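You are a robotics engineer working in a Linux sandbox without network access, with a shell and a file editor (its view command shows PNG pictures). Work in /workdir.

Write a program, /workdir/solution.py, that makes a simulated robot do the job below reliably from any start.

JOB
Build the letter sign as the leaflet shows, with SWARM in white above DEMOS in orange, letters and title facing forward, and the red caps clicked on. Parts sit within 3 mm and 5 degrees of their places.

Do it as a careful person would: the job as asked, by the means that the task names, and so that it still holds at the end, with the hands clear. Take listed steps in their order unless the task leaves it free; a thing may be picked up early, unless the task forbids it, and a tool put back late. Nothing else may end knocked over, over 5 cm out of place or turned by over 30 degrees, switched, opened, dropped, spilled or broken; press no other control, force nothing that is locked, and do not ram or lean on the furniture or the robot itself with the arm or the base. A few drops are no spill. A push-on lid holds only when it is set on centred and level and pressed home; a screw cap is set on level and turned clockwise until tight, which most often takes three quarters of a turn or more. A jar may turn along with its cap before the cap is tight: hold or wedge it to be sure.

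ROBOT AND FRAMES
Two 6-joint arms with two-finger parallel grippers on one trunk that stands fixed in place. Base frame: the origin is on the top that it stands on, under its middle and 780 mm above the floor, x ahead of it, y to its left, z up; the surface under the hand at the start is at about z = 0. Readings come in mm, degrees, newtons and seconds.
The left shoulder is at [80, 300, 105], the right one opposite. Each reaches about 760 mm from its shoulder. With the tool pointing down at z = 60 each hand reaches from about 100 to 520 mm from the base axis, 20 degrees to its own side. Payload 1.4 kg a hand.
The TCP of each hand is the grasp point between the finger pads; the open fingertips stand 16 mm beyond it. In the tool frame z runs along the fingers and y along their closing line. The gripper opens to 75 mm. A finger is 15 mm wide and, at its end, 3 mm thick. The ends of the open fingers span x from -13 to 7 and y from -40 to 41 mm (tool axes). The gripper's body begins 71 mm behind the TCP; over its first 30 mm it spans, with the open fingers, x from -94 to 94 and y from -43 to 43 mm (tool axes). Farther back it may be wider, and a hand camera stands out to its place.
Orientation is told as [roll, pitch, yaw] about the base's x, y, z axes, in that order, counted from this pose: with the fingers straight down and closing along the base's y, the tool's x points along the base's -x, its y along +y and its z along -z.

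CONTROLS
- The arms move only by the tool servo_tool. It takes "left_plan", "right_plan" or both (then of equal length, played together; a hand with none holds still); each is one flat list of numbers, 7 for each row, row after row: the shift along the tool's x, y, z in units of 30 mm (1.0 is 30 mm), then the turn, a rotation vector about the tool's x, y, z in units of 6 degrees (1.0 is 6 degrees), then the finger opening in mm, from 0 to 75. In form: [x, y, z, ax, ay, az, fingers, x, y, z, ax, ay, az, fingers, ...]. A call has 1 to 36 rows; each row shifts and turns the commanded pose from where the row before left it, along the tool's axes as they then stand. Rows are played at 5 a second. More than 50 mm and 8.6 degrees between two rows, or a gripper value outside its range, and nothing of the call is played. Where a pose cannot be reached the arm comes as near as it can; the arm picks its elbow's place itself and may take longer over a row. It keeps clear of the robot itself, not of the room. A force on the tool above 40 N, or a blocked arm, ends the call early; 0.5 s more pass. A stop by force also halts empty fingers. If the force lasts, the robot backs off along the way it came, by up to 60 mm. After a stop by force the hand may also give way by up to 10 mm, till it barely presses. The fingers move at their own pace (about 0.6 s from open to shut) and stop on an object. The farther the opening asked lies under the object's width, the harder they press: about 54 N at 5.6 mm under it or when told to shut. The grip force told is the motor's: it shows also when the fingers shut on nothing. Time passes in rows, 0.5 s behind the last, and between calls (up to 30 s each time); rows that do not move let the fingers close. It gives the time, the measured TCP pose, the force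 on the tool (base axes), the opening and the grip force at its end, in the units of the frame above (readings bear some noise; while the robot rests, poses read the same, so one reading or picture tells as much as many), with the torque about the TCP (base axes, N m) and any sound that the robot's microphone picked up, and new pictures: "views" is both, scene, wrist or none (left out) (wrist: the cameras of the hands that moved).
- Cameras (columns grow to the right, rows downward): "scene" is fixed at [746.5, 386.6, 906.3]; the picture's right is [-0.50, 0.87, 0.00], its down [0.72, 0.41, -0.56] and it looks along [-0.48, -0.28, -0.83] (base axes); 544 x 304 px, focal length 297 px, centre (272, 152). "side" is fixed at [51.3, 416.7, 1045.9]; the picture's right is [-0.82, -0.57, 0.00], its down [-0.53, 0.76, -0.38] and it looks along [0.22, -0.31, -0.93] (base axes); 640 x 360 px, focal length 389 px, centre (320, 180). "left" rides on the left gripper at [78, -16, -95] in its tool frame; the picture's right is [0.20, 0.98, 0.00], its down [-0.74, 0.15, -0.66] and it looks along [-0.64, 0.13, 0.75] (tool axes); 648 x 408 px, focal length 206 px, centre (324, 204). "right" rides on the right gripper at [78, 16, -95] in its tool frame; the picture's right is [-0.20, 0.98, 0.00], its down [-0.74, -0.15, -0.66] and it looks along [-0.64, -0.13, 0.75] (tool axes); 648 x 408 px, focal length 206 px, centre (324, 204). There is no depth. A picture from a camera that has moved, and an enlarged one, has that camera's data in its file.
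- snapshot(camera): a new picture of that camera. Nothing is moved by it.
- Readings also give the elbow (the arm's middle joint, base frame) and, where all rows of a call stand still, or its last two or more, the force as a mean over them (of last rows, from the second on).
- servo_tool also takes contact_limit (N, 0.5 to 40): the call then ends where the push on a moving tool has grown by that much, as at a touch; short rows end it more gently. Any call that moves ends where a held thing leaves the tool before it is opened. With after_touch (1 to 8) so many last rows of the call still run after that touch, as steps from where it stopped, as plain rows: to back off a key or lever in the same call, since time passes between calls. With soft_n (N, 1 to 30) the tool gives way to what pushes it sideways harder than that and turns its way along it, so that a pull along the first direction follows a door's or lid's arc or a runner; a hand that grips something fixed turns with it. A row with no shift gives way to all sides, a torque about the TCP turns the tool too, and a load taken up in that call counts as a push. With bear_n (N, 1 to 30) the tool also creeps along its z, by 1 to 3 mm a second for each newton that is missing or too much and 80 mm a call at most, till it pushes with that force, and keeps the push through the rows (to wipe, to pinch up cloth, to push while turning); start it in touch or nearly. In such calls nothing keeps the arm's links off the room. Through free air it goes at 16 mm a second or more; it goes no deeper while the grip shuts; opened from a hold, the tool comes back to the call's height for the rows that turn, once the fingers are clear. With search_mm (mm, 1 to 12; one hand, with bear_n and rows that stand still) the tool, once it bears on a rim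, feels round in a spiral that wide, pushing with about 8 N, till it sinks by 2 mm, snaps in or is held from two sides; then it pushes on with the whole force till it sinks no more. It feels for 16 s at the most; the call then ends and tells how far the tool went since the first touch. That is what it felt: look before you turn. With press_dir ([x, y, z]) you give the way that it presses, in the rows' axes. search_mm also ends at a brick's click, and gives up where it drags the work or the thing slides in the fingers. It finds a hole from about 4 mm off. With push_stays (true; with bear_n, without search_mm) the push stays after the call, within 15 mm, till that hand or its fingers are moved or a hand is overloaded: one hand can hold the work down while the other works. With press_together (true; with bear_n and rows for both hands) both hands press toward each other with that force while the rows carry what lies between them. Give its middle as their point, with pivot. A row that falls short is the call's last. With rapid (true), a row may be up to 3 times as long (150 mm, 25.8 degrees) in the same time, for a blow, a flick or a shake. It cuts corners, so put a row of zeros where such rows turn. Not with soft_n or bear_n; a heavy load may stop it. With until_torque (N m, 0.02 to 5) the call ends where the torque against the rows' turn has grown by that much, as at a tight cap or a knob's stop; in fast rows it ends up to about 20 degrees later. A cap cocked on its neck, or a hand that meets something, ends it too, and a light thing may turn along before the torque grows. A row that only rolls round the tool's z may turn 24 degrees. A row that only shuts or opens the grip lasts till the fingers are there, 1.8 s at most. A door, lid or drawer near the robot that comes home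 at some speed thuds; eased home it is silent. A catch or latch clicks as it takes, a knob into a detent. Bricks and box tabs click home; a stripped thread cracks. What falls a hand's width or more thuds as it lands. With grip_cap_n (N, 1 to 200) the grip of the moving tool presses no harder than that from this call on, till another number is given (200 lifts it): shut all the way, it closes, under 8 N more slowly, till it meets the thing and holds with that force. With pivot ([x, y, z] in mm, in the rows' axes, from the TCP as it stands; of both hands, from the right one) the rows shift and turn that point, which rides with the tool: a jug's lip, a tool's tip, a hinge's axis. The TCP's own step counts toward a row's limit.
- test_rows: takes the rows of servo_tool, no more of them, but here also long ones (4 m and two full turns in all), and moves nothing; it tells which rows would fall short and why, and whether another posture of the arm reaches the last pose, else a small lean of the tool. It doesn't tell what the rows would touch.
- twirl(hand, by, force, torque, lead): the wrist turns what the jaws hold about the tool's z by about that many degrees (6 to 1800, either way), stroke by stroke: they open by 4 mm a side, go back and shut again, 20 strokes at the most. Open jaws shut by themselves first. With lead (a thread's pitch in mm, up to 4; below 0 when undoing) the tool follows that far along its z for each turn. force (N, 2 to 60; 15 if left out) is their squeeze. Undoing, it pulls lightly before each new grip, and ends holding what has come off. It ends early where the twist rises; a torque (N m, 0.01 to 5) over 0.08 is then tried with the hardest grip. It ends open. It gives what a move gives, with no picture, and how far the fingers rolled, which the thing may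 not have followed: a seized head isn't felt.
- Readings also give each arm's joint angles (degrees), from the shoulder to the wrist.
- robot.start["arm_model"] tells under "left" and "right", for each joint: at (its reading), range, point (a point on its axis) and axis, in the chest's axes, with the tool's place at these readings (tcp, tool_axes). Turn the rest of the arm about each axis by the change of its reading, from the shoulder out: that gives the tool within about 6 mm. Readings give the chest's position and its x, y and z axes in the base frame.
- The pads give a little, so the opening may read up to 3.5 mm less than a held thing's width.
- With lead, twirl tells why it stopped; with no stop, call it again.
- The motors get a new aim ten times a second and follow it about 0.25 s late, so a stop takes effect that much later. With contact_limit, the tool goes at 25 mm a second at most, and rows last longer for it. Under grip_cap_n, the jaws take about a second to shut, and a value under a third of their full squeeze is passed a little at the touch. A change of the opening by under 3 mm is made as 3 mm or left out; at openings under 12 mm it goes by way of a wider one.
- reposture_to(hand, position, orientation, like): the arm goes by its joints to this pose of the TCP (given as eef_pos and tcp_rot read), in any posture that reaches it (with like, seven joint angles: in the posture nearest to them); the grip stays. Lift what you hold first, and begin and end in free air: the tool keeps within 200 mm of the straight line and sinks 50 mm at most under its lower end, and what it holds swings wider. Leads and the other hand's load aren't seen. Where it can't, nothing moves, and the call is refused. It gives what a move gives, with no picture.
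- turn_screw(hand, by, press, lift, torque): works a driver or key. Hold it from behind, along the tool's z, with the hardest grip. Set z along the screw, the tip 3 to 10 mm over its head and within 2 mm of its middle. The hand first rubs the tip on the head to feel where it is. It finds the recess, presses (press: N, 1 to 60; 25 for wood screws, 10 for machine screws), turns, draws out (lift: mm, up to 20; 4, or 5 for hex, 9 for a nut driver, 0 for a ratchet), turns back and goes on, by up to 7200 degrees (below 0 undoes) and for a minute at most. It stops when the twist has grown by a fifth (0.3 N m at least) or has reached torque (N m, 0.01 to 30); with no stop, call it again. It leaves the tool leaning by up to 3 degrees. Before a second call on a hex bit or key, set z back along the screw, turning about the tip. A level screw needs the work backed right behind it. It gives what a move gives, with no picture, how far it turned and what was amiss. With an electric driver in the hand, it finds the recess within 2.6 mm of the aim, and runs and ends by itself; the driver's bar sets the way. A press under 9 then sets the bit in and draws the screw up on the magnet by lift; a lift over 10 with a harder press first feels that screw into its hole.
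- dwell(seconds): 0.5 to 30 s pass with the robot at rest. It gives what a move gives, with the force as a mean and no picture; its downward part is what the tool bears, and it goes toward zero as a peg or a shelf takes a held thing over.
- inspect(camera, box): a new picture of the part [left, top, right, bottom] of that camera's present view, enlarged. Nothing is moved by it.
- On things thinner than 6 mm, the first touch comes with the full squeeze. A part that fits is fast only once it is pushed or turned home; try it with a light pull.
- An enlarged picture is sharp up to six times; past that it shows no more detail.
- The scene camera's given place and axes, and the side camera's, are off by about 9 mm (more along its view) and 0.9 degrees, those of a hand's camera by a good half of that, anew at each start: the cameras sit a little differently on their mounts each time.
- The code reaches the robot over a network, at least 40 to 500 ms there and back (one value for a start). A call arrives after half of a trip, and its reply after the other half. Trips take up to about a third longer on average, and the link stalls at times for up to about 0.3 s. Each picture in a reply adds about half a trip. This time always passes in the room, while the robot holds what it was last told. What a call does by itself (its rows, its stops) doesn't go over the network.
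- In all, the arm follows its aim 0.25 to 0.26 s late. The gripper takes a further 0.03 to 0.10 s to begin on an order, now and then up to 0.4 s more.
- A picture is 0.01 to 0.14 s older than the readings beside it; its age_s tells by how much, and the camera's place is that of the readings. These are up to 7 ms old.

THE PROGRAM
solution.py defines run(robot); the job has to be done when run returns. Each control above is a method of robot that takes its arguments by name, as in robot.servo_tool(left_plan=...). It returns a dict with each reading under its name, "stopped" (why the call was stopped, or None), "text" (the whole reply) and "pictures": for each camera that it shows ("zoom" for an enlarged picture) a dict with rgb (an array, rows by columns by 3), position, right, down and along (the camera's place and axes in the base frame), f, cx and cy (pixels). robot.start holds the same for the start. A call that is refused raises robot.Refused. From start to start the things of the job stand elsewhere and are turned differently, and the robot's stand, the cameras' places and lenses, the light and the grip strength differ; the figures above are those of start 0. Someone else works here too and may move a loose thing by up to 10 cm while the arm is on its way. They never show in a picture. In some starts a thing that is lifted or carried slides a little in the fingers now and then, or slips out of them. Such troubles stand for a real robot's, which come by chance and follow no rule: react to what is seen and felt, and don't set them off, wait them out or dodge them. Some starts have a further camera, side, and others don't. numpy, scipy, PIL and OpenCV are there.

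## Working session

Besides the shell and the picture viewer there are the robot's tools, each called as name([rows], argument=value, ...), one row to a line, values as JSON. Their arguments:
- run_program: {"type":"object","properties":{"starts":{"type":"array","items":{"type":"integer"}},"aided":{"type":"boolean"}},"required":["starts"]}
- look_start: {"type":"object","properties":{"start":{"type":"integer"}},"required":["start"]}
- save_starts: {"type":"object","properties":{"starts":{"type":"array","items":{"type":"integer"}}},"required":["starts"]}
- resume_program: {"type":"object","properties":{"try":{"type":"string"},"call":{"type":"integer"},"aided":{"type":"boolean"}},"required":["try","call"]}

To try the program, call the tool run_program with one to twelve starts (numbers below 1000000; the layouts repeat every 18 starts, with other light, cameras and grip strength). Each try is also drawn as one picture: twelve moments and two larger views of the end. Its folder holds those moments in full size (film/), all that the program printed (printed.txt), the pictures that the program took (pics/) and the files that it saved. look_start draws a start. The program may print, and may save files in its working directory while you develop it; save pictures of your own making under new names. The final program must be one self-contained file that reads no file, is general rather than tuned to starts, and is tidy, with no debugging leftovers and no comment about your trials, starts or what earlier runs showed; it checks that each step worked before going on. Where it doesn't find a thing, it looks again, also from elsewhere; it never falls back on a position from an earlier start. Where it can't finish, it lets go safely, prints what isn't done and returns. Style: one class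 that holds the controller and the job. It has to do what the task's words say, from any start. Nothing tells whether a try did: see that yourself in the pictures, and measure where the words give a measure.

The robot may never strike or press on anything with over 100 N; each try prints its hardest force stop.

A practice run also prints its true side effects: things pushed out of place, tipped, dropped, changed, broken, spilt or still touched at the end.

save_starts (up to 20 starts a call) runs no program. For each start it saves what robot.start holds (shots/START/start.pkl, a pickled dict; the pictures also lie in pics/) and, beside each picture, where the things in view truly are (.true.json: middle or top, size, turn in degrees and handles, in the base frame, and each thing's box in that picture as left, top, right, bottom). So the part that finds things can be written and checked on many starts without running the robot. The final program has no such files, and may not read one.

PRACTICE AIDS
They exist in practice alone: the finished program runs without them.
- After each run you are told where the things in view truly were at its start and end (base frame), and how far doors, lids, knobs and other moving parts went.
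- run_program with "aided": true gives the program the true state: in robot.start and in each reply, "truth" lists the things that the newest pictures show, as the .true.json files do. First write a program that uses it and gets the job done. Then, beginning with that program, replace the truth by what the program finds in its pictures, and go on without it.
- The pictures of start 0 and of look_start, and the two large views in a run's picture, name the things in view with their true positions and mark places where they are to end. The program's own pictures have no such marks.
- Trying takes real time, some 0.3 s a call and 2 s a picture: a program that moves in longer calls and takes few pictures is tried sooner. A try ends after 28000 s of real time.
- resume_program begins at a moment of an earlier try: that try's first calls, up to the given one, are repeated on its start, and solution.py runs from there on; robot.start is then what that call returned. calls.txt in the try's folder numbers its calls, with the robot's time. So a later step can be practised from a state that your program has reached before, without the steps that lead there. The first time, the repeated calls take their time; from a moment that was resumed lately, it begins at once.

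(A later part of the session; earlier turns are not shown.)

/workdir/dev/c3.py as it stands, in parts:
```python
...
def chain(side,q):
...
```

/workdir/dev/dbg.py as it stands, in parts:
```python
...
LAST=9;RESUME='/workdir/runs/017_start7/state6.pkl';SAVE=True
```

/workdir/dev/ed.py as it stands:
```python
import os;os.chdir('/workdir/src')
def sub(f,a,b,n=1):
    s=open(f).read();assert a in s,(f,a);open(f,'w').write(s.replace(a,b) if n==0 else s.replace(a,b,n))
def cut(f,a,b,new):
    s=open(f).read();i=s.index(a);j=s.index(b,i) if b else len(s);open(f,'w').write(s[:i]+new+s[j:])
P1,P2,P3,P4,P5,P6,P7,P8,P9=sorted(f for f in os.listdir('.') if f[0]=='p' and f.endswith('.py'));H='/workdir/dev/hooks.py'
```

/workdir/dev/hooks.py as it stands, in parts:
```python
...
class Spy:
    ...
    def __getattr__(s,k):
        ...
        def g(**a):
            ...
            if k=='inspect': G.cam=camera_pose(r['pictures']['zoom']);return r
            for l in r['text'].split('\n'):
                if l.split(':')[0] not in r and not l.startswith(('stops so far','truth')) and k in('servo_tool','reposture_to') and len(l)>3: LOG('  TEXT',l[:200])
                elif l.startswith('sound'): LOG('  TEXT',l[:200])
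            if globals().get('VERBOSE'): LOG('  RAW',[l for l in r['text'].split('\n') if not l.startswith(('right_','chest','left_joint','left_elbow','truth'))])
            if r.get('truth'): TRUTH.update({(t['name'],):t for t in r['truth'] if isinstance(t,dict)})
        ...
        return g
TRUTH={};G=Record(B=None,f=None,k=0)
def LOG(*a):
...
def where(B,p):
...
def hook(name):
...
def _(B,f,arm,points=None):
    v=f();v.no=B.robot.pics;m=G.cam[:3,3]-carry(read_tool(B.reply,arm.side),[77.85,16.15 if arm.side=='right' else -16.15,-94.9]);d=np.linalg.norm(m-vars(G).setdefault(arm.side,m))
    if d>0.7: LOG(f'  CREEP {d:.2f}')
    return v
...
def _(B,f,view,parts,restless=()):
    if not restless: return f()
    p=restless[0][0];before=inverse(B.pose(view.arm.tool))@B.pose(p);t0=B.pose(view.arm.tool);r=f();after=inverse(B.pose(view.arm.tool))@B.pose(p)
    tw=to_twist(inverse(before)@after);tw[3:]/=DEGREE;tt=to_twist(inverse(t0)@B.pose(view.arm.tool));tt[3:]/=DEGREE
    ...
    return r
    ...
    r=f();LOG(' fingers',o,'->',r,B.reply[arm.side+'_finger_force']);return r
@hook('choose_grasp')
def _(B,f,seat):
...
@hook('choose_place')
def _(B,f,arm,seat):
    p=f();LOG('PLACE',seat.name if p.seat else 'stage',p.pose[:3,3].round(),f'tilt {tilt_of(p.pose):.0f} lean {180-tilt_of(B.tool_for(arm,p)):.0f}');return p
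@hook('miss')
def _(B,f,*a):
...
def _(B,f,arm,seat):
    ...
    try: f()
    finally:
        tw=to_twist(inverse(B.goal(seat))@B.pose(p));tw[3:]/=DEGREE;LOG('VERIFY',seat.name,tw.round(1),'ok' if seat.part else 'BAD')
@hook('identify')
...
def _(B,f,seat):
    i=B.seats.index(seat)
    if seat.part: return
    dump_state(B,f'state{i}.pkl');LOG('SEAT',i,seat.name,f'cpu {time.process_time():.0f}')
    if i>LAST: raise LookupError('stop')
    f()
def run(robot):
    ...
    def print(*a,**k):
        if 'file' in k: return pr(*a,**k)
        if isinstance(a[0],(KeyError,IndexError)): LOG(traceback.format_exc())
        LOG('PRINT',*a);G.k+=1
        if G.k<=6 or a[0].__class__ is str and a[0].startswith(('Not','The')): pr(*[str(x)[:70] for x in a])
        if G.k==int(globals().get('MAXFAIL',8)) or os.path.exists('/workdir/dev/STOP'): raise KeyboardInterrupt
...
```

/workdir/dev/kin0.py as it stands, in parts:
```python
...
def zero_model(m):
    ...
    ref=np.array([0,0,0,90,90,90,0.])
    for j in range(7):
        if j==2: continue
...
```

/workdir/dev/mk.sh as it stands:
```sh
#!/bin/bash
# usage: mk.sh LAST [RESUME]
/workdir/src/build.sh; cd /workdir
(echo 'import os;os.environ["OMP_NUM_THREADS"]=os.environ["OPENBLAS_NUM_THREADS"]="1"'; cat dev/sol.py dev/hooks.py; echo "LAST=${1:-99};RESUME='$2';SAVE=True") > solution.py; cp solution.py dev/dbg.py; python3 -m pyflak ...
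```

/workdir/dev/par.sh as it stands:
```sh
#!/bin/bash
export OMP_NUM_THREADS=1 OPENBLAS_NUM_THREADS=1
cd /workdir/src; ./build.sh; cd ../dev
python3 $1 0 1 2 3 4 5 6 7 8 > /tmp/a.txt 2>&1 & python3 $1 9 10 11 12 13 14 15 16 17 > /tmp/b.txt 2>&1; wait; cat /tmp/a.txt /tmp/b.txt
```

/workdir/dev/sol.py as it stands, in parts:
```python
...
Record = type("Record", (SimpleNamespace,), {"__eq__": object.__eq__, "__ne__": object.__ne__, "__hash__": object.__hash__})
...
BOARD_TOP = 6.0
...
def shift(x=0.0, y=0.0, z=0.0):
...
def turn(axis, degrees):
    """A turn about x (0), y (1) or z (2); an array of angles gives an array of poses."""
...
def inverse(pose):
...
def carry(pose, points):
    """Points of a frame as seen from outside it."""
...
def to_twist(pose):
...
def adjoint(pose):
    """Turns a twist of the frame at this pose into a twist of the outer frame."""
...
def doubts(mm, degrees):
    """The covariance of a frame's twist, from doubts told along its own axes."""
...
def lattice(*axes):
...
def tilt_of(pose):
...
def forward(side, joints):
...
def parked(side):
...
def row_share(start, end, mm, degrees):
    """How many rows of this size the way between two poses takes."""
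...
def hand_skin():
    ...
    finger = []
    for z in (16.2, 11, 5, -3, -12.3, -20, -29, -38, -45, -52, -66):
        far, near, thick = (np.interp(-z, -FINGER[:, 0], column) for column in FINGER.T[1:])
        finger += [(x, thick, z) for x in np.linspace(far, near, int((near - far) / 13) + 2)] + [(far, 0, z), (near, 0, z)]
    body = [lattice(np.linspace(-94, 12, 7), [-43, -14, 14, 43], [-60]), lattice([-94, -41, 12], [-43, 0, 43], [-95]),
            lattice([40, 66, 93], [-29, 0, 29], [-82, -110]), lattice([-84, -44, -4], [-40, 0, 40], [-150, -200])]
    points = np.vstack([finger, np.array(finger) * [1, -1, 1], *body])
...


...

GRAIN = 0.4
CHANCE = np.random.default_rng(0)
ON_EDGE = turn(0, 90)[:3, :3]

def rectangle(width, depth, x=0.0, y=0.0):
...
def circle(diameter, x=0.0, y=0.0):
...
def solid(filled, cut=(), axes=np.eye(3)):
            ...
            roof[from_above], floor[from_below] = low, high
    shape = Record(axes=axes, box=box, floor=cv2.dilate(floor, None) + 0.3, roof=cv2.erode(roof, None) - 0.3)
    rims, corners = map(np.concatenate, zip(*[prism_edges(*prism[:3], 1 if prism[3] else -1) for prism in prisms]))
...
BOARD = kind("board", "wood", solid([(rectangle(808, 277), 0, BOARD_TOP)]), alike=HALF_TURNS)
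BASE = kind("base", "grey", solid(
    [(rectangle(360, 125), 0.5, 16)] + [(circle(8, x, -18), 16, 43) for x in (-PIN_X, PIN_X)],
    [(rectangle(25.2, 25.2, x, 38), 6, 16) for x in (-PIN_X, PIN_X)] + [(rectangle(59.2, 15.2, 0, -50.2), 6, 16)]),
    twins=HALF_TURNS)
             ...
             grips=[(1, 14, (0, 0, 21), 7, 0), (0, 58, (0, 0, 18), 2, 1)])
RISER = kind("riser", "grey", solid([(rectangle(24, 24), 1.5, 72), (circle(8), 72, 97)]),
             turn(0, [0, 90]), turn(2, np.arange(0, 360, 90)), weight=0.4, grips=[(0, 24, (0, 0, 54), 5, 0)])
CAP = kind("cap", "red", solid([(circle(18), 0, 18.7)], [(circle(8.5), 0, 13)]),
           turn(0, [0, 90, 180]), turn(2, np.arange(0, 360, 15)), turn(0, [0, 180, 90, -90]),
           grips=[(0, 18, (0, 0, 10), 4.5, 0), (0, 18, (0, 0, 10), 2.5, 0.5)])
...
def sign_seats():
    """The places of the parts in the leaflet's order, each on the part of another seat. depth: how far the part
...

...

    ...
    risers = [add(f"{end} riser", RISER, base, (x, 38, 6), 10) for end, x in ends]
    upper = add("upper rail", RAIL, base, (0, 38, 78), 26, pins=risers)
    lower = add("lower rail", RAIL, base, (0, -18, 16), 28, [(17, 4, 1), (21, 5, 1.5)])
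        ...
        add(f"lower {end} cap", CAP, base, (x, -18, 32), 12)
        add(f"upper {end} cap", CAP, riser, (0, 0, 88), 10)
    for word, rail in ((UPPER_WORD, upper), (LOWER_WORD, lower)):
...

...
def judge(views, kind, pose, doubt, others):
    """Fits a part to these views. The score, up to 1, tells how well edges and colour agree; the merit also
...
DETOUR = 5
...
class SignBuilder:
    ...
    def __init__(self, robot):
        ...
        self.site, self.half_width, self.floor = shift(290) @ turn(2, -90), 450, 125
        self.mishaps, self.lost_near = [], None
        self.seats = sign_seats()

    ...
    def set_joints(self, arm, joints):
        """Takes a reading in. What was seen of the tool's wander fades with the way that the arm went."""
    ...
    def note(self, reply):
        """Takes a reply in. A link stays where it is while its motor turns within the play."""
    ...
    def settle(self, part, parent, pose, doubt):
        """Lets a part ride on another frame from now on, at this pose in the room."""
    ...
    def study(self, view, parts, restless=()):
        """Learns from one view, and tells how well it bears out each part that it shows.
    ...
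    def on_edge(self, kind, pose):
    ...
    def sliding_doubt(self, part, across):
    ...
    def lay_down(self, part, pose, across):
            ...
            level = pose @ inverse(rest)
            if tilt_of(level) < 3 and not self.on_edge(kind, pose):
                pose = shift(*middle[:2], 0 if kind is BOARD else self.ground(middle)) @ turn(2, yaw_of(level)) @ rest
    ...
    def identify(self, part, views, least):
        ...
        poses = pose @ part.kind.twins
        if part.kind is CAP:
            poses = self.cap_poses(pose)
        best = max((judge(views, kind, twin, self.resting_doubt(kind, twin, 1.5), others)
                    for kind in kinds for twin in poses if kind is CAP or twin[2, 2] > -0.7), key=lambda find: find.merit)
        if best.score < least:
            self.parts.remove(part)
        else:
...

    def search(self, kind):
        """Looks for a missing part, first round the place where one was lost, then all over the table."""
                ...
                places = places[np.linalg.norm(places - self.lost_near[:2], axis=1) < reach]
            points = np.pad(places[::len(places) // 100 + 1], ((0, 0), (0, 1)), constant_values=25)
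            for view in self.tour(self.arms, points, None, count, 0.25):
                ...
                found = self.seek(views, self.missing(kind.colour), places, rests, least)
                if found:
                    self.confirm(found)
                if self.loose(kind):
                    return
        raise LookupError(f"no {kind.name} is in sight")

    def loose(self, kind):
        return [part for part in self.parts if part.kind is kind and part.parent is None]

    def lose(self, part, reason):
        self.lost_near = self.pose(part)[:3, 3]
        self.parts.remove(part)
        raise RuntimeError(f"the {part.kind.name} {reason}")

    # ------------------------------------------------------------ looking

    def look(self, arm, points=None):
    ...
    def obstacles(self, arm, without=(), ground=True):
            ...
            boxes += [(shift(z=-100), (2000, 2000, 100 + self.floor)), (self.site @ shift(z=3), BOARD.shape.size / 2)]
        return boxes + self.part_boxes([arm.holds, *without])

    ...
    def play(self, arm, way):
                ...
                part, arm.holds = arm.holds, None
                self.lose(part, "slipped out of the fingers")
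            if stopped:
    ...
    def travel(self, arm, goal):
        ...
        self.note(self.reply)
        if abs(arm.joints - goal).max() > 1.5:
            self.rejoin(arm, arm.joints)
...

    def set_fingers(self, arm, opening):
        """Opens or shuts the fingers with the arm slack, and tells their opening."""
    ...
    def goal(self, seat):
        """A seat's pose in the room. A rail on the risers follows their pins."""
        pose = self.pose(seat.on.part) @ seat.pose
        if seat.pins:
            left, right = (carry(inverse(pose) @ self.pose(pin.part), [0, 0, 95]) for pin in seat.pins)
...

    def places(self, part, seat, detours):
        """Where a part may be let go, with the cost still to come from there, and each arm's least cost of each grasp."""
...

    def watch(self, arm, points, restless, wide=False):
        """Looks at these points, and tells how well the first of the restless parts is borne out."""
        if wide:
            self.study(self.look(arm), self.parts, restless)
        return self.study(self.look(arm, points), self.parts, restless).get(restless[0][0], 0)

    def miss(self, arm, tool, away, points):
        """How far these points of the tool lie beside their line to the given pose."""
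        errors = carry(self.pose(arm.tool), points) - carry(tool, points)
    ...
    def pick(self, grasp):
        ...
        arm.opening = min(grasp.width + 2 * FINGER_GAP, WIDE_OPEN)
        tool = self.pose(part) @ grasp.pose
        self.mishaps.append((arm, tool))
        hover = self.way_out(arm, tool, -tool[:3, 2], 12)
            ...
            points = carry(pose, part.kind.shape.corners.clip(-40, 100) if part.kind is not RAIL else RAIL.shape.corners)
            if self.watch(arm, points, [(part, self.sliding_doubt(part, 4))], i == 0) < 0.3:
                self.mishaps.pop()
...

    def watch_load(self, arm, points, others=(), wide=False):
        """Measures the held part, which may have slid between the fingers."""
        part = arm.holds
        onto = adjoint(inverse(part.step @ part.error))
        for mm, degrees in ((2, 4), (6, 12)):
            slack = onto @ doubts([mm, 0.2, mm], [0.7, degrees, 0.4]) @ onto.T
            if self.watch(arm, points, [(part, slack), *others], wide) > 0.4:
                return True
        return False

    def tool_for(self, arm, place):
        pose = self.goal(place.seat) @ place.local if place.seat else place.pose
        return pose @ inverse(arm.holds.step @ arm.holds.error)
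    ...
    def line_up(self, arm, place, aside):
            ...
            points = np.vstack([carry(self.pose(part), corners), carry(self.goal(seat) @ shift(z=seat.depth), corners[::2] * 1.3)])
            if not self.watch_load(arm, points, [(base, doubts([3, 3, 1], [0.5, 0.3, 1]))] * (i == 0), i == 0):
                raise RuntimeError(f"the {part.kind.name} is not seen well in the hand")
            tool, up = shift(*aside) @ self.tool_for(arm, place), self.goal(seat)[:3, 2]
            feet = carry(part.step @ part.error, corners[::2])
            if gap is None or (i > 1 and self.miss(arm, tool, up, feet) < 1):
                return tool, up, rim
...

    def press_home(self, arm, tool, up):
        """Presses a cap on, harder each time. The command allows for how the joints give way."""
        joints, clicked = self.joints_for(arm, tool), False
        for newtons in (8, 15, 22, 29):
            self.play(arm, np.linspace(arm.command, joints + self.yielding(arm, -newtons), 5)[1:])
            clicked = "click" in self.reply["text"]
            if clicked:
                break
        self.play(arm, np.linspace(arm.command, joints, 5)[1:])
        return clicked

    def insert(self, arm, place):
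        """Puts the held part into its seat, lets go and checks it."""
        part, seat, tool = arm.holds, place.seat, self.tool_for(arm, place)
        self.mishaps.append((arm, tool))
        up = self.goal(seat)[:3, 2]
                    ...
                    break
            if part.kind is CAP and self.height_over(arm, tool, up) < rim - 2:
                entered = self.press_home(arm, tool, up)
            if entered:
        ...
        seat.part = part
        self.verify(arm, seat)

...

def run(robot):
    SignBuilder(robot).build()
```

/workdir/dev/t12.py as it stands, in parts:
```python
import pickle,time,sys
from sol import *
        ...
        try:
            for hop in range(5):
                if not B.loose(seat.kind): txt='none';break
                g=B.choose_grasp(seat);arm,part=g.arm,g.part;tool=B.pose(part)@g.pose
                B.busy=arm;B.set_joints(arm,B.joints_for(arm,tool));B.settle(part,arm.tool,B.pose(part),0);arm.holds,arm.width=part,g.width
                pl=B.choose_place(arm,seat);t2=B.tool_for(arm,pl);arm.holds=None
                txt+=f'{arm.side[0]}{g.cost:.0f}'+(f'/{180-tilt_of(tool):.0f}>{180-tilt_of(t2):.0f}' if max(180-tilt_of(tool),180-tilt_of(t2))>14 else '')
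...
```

```bash
cd /workdir/dev; python3 - <<'E'
from ed import *
sub(P1,'''    for z in (16.2, 11, 5, -3, -12.3, -20, -29, -38, -45, -52, -66):''','''    for z in (16.2, *range(11, -67, -7)):''')
sub(P1,'int((near - far) / 13) + 2','int((near - far) / 8) + 2')
sub(P1,'lattice(np.linspace(-94, 12, 7), [-43, -14, 14, 43], [-60]), lattice([-94, -41, 12], [-43, 0, 43], [-95]),\n            lattice([40, 66, 93], [-29, 0, 29], [-82, -110]), lattice',
 'lattice(np.linspace(-94, 12, 14), np.linspace(-43, 43, 11), [-60]),\n            lattice(np.linspace(-94, 12, 6), [-43, 0, 43], [-78, -95]),\n            lattice(np.linspace(22, 93, 8), np.linspace(-29, 29, 7), [-82]), lattice([40, 66, 93], [-29, 0, 29], [-110]),\n            lattice')
sub(P2,"floor=cv2.dilate(floor, None) + 0.3, roof=cv2.erode(roof, None) - 0.3)","floor=cv2.dilate(floor, SKIM) + 0.3, roof=cv2.erode(roof, SKIM) - 0.3)")
sub(P2,"GRAIN = 0.4\n","GRAIN = 0.4\nSKIM = cv2.getStructuringElement(cv2.MORPH_ELLIPSE, (5, 5))\n")
sub(P2,"(rectangle(24, 24), 1.5, 72), (circle(8), 72, 97)","(rectangle(24, 24), 1.5, 70), (circle(8), 70, 97)")
sub(P2,"(0, 0, 54), 5, 0)","(0, 0, 53), 5, 0)")
sub(P2,"(0, 38, 78), 26, pins","(0, 38, 76), 28, pins")
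sub(P2,"riser, (0, 0, 88), 10)","riser, (0, 0, 86), 12)")
sub(P5,"self.mishaps, self.lost_near = [], None\n        self.seats = sign_seats()","self.mishaps, self.lost, self.ignored = [], [], []\n        self.seats, self.seat = sign_seats(), None")
# finding
sub(P6,'''            if tilt_of(level) < 3 and not self.on_edge(kind, pose):''','''            if tilt_of(level) < 3 and level[2, 3] < BOARD_TOP + 5 and not self.on_edge(kind, pose):''')
sub(P6,'''        if best.score < least:
            self.parts.remove(part)''','''        if best.score < least:
            self.lose(part)''')
cut(P6,'    def search(','            points = np.pad(places[::len','''    def search(self, kind, near=None):
        """Looks for a missing part, first round the place where it was lost, then all over the table."""
        views, count_before = [], self.missing(kind.colour).count(kind)
        for reach, count, margin in ((140, 4, 60), (280, 5, 60), (None, 12, 25), (None, 12, 80))[2 * (near is None):]:
            places = self.tiles(margin)
            if reach:
                places = places[np.linalg.norm(places - near[:2], axis=1) < reach]
            if not len(places):
                continue
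''')
cut(P6,'''                if found:
                    self.confirm(found)''','    # ------------------------------------------------------------ looking','''                if found:
                    lost = list(self.lost)
                    self.confirm(found)
                    self.lost = lost
                if self.missing(kind.colour).count(kind) < count_before:
                    return
        raise RuntimeError(f"no {kind.name} is in sight")

    def loose(self, kind=None):
        return [part for part in self.parts if part.parent is None and (part.kind is kind if kind else part.kind not in (BOARD, BASE))]

    def lose(self, part):
        self.lost.append((part.kind, self.pose(part)[:3, 3]))
        self.parts.remove(part)

''')
sub(P7,'return boxes + self.part_boxes([arm.holds, *without])','return boxes + self.part_boxes([arm.holds, *without, *self.ignored])')
sub(P7,'''                self.lose(part, "slipped out of the fingers")''','''                self.lose(part)
                raise RuntimeError(f"the {part.kind.name} slipped out of the fingers")''')
cut(P7,'        if abs(arm.joints - goal).max() > 1.5:','    def set_fingers','''        shortfall = row_share(forward(arm.side, arm.joints), tools[-1], 8, 2.5)
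        if shortfall > 1:
            self.rejoin(arm, arm.joints)
        if shortfall > 2:
            raise RuntimeError("the arm fell short of its goal")

''')
# planning
sub(P8,'''        pose = self.pose(seat.on.part) @ seat.pose
        if seat.pins:''','''        pose = (self.pose(seat.on.part) if seat.on.part else self.goal(seat.on)) @ seat.pose
        if seat.pins and all(pin.part for pin in seat.pins):''')
cut(P8,'    def places(',None,'''    def places(self, part, detours):
        """Where a part may be let go, with the cost still to come from there, and each arm's least cost of each grasp.
        A part whose turn has not come may only be put down."""
        kind, places = part.kind, []
        seat = next(seat for seat in self.seats if seat.kind is kind and not seat.part)
        for (height, tilt, cost), alike in itertools.product(seat.releases, kind.alike):
            local = shift(z=height) @ turn(0, tilt) @ alike
            places.append(Record(seat=seat, local=local, pose=self.goal(seat) @ local, cost=cost))
        poses, ahead = np.array([place.pose for place in places]), np.array([[place.cost] for place in places])
        onward = np.array([(self.grasp_costs(arm, part, poses, kind.grasps, seat) + ahead).min(0) for arm in self.arms])
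        roundabout = np.full_like(onward, np.inf)
        if seat is not self.seat:
            places, onward = [], onward.clip(None, 20)
        poses = self.stages(part) if detours else np.zeros(0)
        if poses.size:
            costs = np.array([self.grasp_costs(arm, part, poses.reshape(-1, 4, 4), kind.grasps) for arm in self.arms])
            costs = costs.reshape(2, *poses.shape[:2], -1)
            for _ in range(3):
                ahead = DETOUR + (costs[:, 0] + onward[:, None]).min((0, 2)) + (np.arange(len(poses)) > 0)[:, None]
                roundabout = (costs + ahead[..., None]).min((1, 2))
                onward = np.minimum(onward, roundabout)
            places += [Record(seat=None, pose=poses[at], rest=poses[0, at[1]], cost=min(cost, 100))
                       for at, cost in np.ndenumerate(ahead)]
        return places, onward if seat is self.seat else roundabout

    def choose_grasp(self, parts):
        """The one of these parts, the arm and the grasp that lead to the part's seat at the least cost."""
        offers = []
        for detours in (False, True):
            for part in parts:
                kind, onward = part.kind, self.places(part, detours)[1]
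                for arm, ahead in zip(self.arms, onward):
                    costs = self.grasp_costs(arm, part, self.pose(part) @ kind.alike, kind.grasps) + ahead
                    alike, grasp = np.unravel_index(costs.argmin(), costs.shape)
                    offers.append(Record(cost=costs.min(), part=part, arm=arm, width=kind.grasps.widths[grasp],
                                         pose=kind.alike[alike] @ kind.grasps.poses[grasp]))
            best = min(offers, key=lambda offer: offer.cost)
            if best.cost < DETOUR + 3:
                break
        return best

    def hindrances(self, parts, cost):
        """The loose parts that make it much harder to bring one of these parts to its seat."""
        spots = np.array([self.goal(self.seat), *map(self.pose, parts)])[:, :3, 3]
        near = [part for part in self.loose() if part not in parts
                and np.linalg.norm(spots - self.pose(part)[:3, 3], axis=1).min() < 110 + part.kind.shape.radius]
        self.ignored, found = near, []
        least = self.choose_grasp(parts).cost
        for part in near if least < cost - DETOUR else ():
            self.ignored = [other for other in near if other is not part]
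            if self.choose_grasp(parts).cost > least + 2.5:
                found.append(part)
        self.ignored = []
        return found

    def next_grasp(self):
        """The grasp on a part for the present seat, or on one that has to make way for it."""
        parts = self.loose(self.seat.kind)
        grasp = self.choose_grasp(parts)
        if grasp.cost > 9 and (hindrances := self.hindrances(parts, grasp.cost)):
            clearing = self.choose_grasp(hindrances)
            grasp = clearing if np.isfinite(clearing.cost) else grasp
        if np.isinf(grasp.cost):
            for part in parts:
                part.sure = False
            raise RuntimeError(f"no grasp on the {self.seat.kind.name} leads to its seat")
        return grasp

    def choose_place(self, arm):
        """Where the hand best lets go of what it holds."""
        grasp = Record(poses=inverse(arm.holds.step @ arm.holds.error)[None], widths=np.array([arm.width]), costs=np.zeros(1))
        offers = [(np.inf, None)]
        for detours in (False, True):
            places = self.places(arm.holds, detours)[0]
            for group in ([place for place in places if place.seat], [place for place in places if not place.seat]):
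                if group:
                    costs = self.grasp_costs(arm, arm.holds, np.array([place.pose for place in group]), grasp, group[0].seat)
                    offers += [(cost + place.cost, place) for cost, place in zip(costs[:, 0], group)]
            cost, place = min(offers, key=lambda offer: offer[0])
            if cost < DETOUR + 3:
                break
        if place is None:
            raise RuntimeError(f"there is no place to put the {arm.holds.kind.name}")
        return place
''')
# the job
cut(P9,'    def watch(','    def miss(','''    def watch(self, arm, points, restless, wide=False):
        """Looks at these points, and tells how well each part in view is borne out. wide: look all round first."""
        supports = self.study(self.look(arm), self.parts, restless) if wide else {}
        for part, support in self.study(self.look(arm, points), self.parts, restless).items():
            supports[part] = max(support, supports.get(part, 0))
        return supports

''')
cut(P9,'''            if self.watch(arm, points, [(part, self.sliding''','''            tool = self.pose(part) @ grasp.pose
            if back == 0''','''            if self.watch(arm, points, [(part, self.sliding_doubt(part, 4))], i == 0).get(part, 0) < 0.35:
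                self.mishaps.pop()
                part.sure = False
                raise RuntimeError(f"the {part.kind.name} is not where it was")
''')
cut(P9,'    def watch_load(','    def tool_for','''    def watch_load(self, arm, points, others=(), wide=False):
        """Like watch; the held part may have slid between the fingers."""
        part = arm.holds
        onto = adjoint(inverse(part.step @ part.error))
        for mm, degrees in ((2, 4), (6, 12)):
            slack = onto @ doubts([mm, 0.2, mm], [0.7, degrees, 0.4]) @ onto.T
            supports = self.watch(arm, points, [(part, slack), *others], wide)
            if supports.get(part, 0) > 0.4:
                break
        return supports

''')
sub(P9,'''            if not self.watch_load(arm, points, [(base, doubts([3, 3, 1], [0.5, 0.3, 1]))] * (i == 0), i == 0):
                raise RuntimeError(f"the {part.kind.name} is not seen well in the hand")
''','''            supports = self.watch_load(arm, points, [(base, doubts([3, 3, 1], [0.5, 0.3, 1]))] * (i == 0), i == 0)
            if supports.get(part, 0) < 0.4:
                raise RuntimeError(f"the {part.kind.name} is not seen well in the hand")
            if i == 0 and max(supports.get(other.part, 0) for other in self.seats) < 0.35:
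                raise RuntimeError("the sign is not where it was")
''')
sub(P9,"self.miss(arm, tool, up, feet) < 1)","self.miss(arm, tool, up, feet) < (0.7 if part.kind is CAP else 1))")
cut(P9,'    def press_home(','    def insert(','''    def press_home(self, arm, tool, up):
        """Presses a cap on, harder each time, till it snaps. The command allows for how the joints give way."""
        joints, snapped = self.joints_for(arm, tool), False
        for newtons in (7, 16, 24, 31, 38):
            self.play(arm, np.linspace(arm.command, joints + self.yielding(arm, -newtons), 5)[1:])
            snapped = any(sound in str(self.reply.get("heard")) for sound in ("snap", "click"))
            if snapped or self.height_over(arm, tool, up) > 5 or self.reply[arm.side + "_force"][2] > 30:
                break
        self.play(arm, np.linspace(arm.command, joints, 5)[1:])
        if snapped or self.height_over(arm, tool, up) > 5:
            return snapped
        self.glide(arm, shift(*up * 7) @ self.pose(arm.tool))
        return self.height_over(arm, tool, up) < 2

''')
sub(P9,"if part.kind is CAP and self.height_over(arm, tool, up) < rim - 2:\n                entered = self.press_home(arm, tool, up)","if part.kind is CAP:\n                entered = self.height_over(arm, tool, up) < rim - 4 and self.press_home(arm, tool, up)")
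cut(P9,'        self.verify(arm, seat)','def run(robot)','''        self.verify(seat, arm)

    def verify(self, seat, arm):
        """Checks a part in its seat, if need be from other sides too. If it is off, it counts as loose again."""
        part, pose = seat.part, self.pose(seat.part)
        points, views = carry(pose, part.kind.shape.corners), []
        others = self.tour(self.arms, points.mean(0)[None], None, 3, 0.3)
        for arm in itertools.chain([arm], (view.arm for view in others)):
            self.study(self.look(arm), self.parts)
            views.append(self.look(arm, points))
            if self.study(views[-1], self.parts).get(part, 0) > 0.48:
                return
        bodies, reach = self.bodies([part, self.board]), part.kind.shape.radius
        found = max((judge(views, part.kind, shift(z=height) @ pose, doubts(mm, mm * 100 / reach), bodies)
                     for height, mm in ((0, 0.5), (0, 3), (seat.depth / 2, 3), (seat.depth, 3))), key=lambda find: find.merit)
        if found.score > 0.35 and np.linalg.norm(carry(found.pose, part.kind.shape.corners) - points, axis=1).max() < 3:
            return
        seat.part = None
        self.settle(part, None, found.pose, doubts(1, 100 / reach))
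        if found.score <= 0.35:
            self.lose(part)
        raise RuntimeError(f"the {seat.name} does not sit right")

    def advance(self):
        """Takes the next step toward filling the present seat."""
        self.note(self.reply)
        unsure = [part for part in self.loose() if not part.sure]
        if self.busy.holds:
            place = self.choose_place(self.busy)
            (self.insert if place.seat else self.put_down)(self.busy, place)
        elif unsure:
            self.confirm(unsure)
        elif self.lost:
            kind, near = self.lost.pop()
            if kind in self.missing(kind.colour):
                self.search(kind, near)
        elif not self.loose(self.seat.kind):
            self.search(self.seat.kind)
        else:
            self.pick(self.next_grasp())

    def attempt(self, step):
        """Takes a step, and tells whether it worked. After one that did not, the hand first draws back."""
        try:
            if self.troubled:
                self.troubled = False
                self.withdraw(self.busy)
            step()
        except (RuntimeError, ValueError, self.robot.Refused) as error:
            print(f"Trying again: {error}")
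            self.troubled = True
        return not self.troubled

    def fill(self, seat):
        self.seat, self.mishaps, troubles = seat, [], 0
        for _ in range(40):
            troubles += not self.attempt(self.advance)
            if seat.part or troubles > 10:
                break
        return bool(seat.part)

    def rest(self):
        """Puts down what the hand still holds, and parks the arm."""
        self.seat = None
        if self.busy.holds:
            self.put_down(self.busy, self.choose_place(self.busy))
        self.travel(self.busy, parked(self.busy.side))

    def build(self):
        self.survey()
        all(self.fill(seat) for seat in self.seats if not seat.part)
        any(self.attempt(self.rest) for _ in range(4))
        undone = [seat.name for seat in self.seats if not seat.part]
        print("Not done: " + ", ".join(undone) if undone else "The sign is built.")


''')
sub(P5,"self.seats, self.seat = sign_seats(), None","self.seats, self.seat, self.troubled = sign_seats(), None, False")
# hooks
cut(H,"@hook('choose_grasp')","@hook('miss')","""@hook('next_grasp')
def _(B,f):
    g=f();T=B.pose(g.part)@g.pose;LOG('GRASP',B.seat.name,where(B,g.part),g.arm.side,f'cost {g.cost:.1f} w{g.width} lean {180-tilt_of(T):.0f} at',g.pose[:3,3].round());return g
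@hook('choose_place')
def _(B,f,arm):
    p=f();LOG('PLACE',p.seat.name if p.seat else 'stage',p.pose[:3,3].round(),f'tilt {tilt_of(p.pose):.0f} lean {180-tilt_of(B.tool_for(arm,p)):.0f}');return p
@hook('search')
def _(B,f,kind,near=None): LOG('SEARCH',kind.name,near);f()
""")
sub(H,"def _(B,f,arm,seat):\n    p=seat.part","def _(B,f,seat,arm):\n    p=G.watch=seat.part")
sub(H,"    finally:\n        tw=to_twist(inverse(B.goal","    finally:\n        G.watch=None;tw=to_twist(inverse(B.goal")
sub(H,"    if not restless: return f()\n    p=restless[0][0];","    if not restless and not G.watch: return f()\n    p=G.watch or restless[0][0];")
sub(H,"G=Record(B=None,","G=Record(watch=None,B=None,")
sub(H,"    if i>LAST: raise LookupError('stop')\n    f()","    if i>LAST: return False\n    return f()")
sub(H,"    if seat.part: return\n","")
sub(H,"if d>0.7:","if d>1.3:")
cut(H,"            for l in r['text']","            if globals().get('VERBOSE')","""            if r.get('heard'): LOG('  HEARD',r['heard'])
            if r.get('stopped'): LOG('  STOPPED',r['stopped'][:200])
            if r['time']>globals().get('MAXTIME',1700): raise KeyboardInterrupt
""")
sub(H,"if isinstance(a[0],(KeyError,IndexError)): LOG(traceback.format_exc())","if sys.exc_info()[0] not in(None,RuntimeError): LOG(traceback.format_exc())")
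sub(H,"import pickle,","import sys, pickle,")
sub(H,"pr(*[str(x)[:70] for x in a])","pr(*[str(x).replace('Trying again: ','')[:70] for x in a])")
sub('/workdir/dev/t12.py',"g=B.choose_grasp(seat);","B.seat=seat;g=B.next_grasp();txt+='' if g.part.kind is seat.kind else '!'+g.part.kind.name[-3:];")
sub('/workdir/dev/t12.py',"B.choose_place(arm,seat)","B.choose_place(arm)")
sub('/workdir/dev/t12.py',"B.set_joints(arm,B.joints_for(arm,tool))","B.set_joints(arm,B.joints_for(arm,tool))")
sub('/workdir/dev/t12.py',"range(5)","range(7)")
E
./mk.sh 99; time timeout 570 ./par.sh t12.py
```

```text
0 22s tit:l3 ris:r5@125,65 l0 ris:r0 rai:l2 rai:l4^ cap:l1 cap:l2 cap:l1 cap:l3 S:l21@193,547 l13/35>42@170,560 l1^ W:l1 A:r4/30>30 R:l6@140,-70 l1 M:l1/18>18 D:l1^ E:l4/30>30^ M:l1^ O:r1^ S:l1^
1 6s tit:l2 ris:r5@125,65 l0 ris:r1 rai:l2 rai:l4^ cap:l1 cap:l2 cap:l1 cap:l3 S:r8@140,-70 l3^ W:l2^ A:l4/30>30 R:l1 M:l1/18>18 D:l1^ E:l4^ M:l1^ O:r2/18>18^ S:l1^
2 5s tit:r2 ris:r5@110,80 l0 ris:r0 rai:l2 rai:l4^ cap:l1 cap:l2 cap:l1 cap:l4 S:l4/24>24^ W:l1 A:r1/18>18 R:l8/24>24 M:l1/18>18 D:l1^ E:r2^ M:l1^ O:r1^ S:l2^
3 7s tit:l2 ris:r5@125,-70 l0 ris:r0 rai:l2 rai:l4^ cap:l1 cap:l2 cap:l1 cap:l5/18>18 S:r6@125,-70 l1 W:l1 A:r2/24>24 R:l1/18>18 M:l2/18>18 D:l1^ E:r2/18>18^ M:l1^ O:r1^ S:l1^
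4 14s tit:r7/18>18@185,-55 l2 ris:r5@125,-70 l0 ris:r0 rai:l2 rai:l4^ cap:l1 cap:l2 cap:l1 cap:l4 S:r15@155,-115 l10^ W:l3^ A:r3/30>30 R:l1 M:l2/18>18 D:l1^ E:l2^ M:l1^ O:r1^ S:l1^
5 7s tit:r3 ris:r6@215,-130 l1 ris:r0 rai:l2 rai:l3^ cap:l1 cap:l2 cap:l1 cap:l3 S:r8@110,-85 l3^ W:l3^ A:l4^ R:l3^ M:l1 D:l2/15>18^ E:l1^ M:l1^ O:r1^ S:l1^
6 15s tit:r2 ris:r0 ris:r1 rai:r2 rai:r5^ cap:l3 cap:l6/18>18 cap:l1 cap:l2 S:r0 W:l1 A:r1 R:l5@380,95 l0 M:l1 D:l2^ E:r6/12>18@380,-250 r1^ M:l1^ O:r1^ S:l6@350,275 l1^
7 8s tit:r10 ris:r5@125,-70 l0 ris:r0 rai:l2 rai:l5^ cap:l1 cap:l2 cap:l2 cap:l6/18>18 S:r7@125,-70 l2^ W:l1^ A:r2/24>24 R:l2/18>18 M:l2/24>24 D:l1^ E:r2/18>18^ M:l1^ O:r1^ S:l1^
8 68s tit:r4/18>18 ris:r1/18>18 ris:r0 rai:r2 rai:r5^ cap:l1 cap:l3 cap:l8/18>18 cap:!e Dl5@410,155 !e Rl6@125,65 l18/30>48@155,-115 r1 S:r10/18>18@110,-145 l2/18>18 W:l2/18>18 A:r1 R:r1 M:l4/30>30 D:l1^ E:r1^ M:l1^ O:r1^ S:l2/18>18^
9 31s tit:r4 ris:r0 ris:r7/30>30 rai:l2 rai:l5^ cap:l1 cap:l3 cap:l1 cap:l23@390,-3 l16/42>36@395,5 l4 S:r0 W:l1 A:l1 R:l6@425,200 l1 M:l2/18>19 D:l1^ E:r1^ M:l1^ O:r2/18>18^ S:l1^
10 19s tit:r2 ris:r3/24>24 ris:r0 rai:l2 rai:l6/18>19^ cap:l1 cap:l1 cap:l6/18>18 cap:l11/18>18@155,-25 r2 S:r7/24>24@170,35 l1 W:l1 A:r2/18>18 R:l6@125,-70 r1/18>18 M:l3/30>30 D:l11/18>18@410,335 l1^ E:r6@125,65 l1^ M:l1^ O:r1^ S:l1^
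11 136s tit:FAIL no grasp on the titl ris:r3/30>30 ris:r0 rai:l2 rai:l4^ cap:l1 cap:l2 cap:l2 cap:!e Ml5@110,80 !e Wl6@380,155 l35/27>19@110,-130 r31/30>30@335,-400 r30/48>33@343,-395 r14/42>36@365,5 r2 S:r3/30>30 W:l7@380,155 l1 A:r1/18>18 R:l6@110,-130 r1 M:l2/24>24 D:l1^ E:r1^ M:l1^ O:r1^ S:l6@110,80 r1^
12 34s tit:r2 ris:r1 ris:r0 rai:r2 rai:r5^ cap:l1 cap:l2 cap:r4 cap:l8@125,-70 r1 S:r2/24>24 W:l1/18>18 A:r1 R:!e Ml6@125,-70 l22@395,308 l12/41>36@155,110 r1 M:l4/30>30^ D:l1^ E:r6@110,80 l1^ M:r1^ O:r1^ S:l2/18>18^
13 24s tit:r5/18>18 ris:r2/24>24 ris:r0 rai:r2 rai:r4^ cap:l1 cap:l2 cap:l8/15>18 cap:l10@170,35 r1 S:r7/24>24 W:l1/18>18 A:r1/18>18 R:l6@170,35 r1 M:l4/30>30 D:l1^ E:r1^ M:l1^ O:r21@335,-343 r13/41>36@125,-70 r1^ S:l2/18>18^
14 11s tit:r5 ris:r5@125,-70 l0 ris:r0 rai:l2 rai:l4^ cap:l1 cap:l2 cap:l1 cap:l5/18>18 S:r7/24>24@125,65 l1 W:l1 A:r2/24>24 R:l6@170,35 l1/18>18 M:l2/18>18 D:l1^ E:l2/18>18^ M:l1^ O:r1^ S:l6@125,-70 r1^
15 6s tit:r2 ris:r1/18>19 ris:r0 rai:r2 rai:r6/18>20^ cap:l1 cap:l2 cap:l2 cap:l8@110,80 r2 S:r1/18>19 W:l1/18>17 A:r1 R:l2/18>17 M:l2/24>23 D:l1^ E:r1^ M:l1^ O:r1^ S:l1^
16 5s tit:l2 ris:l4/30>30 ris:r0 rai:l2 rai:l4^ cap:l1 cap:l2 cap:l1 cap:l2 S:l2^ W:l2^ A:l1/18>18 R:l6@110,590 l1 M:l1 D:l1^ E:l3/24>24^ M:l1^ O:l1^ S:l1^
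17 3s tit:r2 ris:r5@125,-70 l0 ris:r0 rai:l2 rai:l4^ cap:l1 cap:l1 cap:l2 cap:none S:r5/30>30^ W:l1 A:r2/18>18 R:l1/18>18 M:l2/24>24 D:l1^ E:r1^ M:l3^ O:r1^ S:l1^
real	4m30.157s
user	6m50.063s
sys	0m10.147s
```

```bash
cd /workdir; ls; ls src dev; wc -l src/*.py; cat dev/mk.sh; cat src/build.sh
```

```text
dev
pics
runs
shots
solution.py
src
src_old
start0
v
dev:
a1.py
a2.py
a3.py
c1.pkl
c1.py
c1.txt
c2.pkl
c2.py
c3.py
c4.py
c5.py
common.py
dbg.py
e1.py
e2.py
e3.py
e4.py
e5.py
e6.py
e7.py
ed.py
f1.py
f2.py
f3.py
f4.pkl
f4.py
g1.py
hooks.py
kin0.py
l1.py
ld.py
lib0.py
m1.py
mk.sh
mo.py
mont.py
off.py
par.sh
plot.py
q.py
s1.pkl
s1.py
s2.pkl
s2.py
s3.py
s4.py
shapes0.py
shapes1.py
sol.py
t1.py
t10.py
t11.py
t12.py
t2.py
t3.py
t4.py
t5.py
t6.py
t7.py
t8.py
t9.py
v1.py
vis0.py
x1.py
x1a.py
x1b.py
x1c.py
x2.py

src:
build.sh
p1_geometry.py
p2_shapes.py
p3_vision.py
p4_search.py
p5_state.py
p6_find.py
p7_motion.py
p8_plan.py
p9_job.py
  246 src/p1_geometry.py
  217 src/p2_shapes.py
  187 src/p3_vision.py
  142 src/p4_search.py
  193 src/p5_state.py
  276 src/p6_find.py
  167 src/p7_motion.py
  151 src/p8_plan.py
  228 src/p9_job.py
 1807 total
#!/bin/bash
# usage: mk.sh LAST [RESUME]
/workdir/src/build.sh; cd /workdir
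(echo 'import os;os.environ["OMP_NUM_THREADS"]=os.environ["OPENBLAS_NUM_THREADS"]="1"'; cat dev/sol.py dev/hooks.py; echo "LAST=${1:-99};RESUME='$2';SAVE=True") > solution.py; cp solution.py dev/dbg.py; python3 -m pyflakes dev/sol.py 2>/dev/null; python3 -c "import solution"
#!/bin/bash
cd /workdir/src; cat p[0-9]*.py > /workdir/dev/sol.py
```

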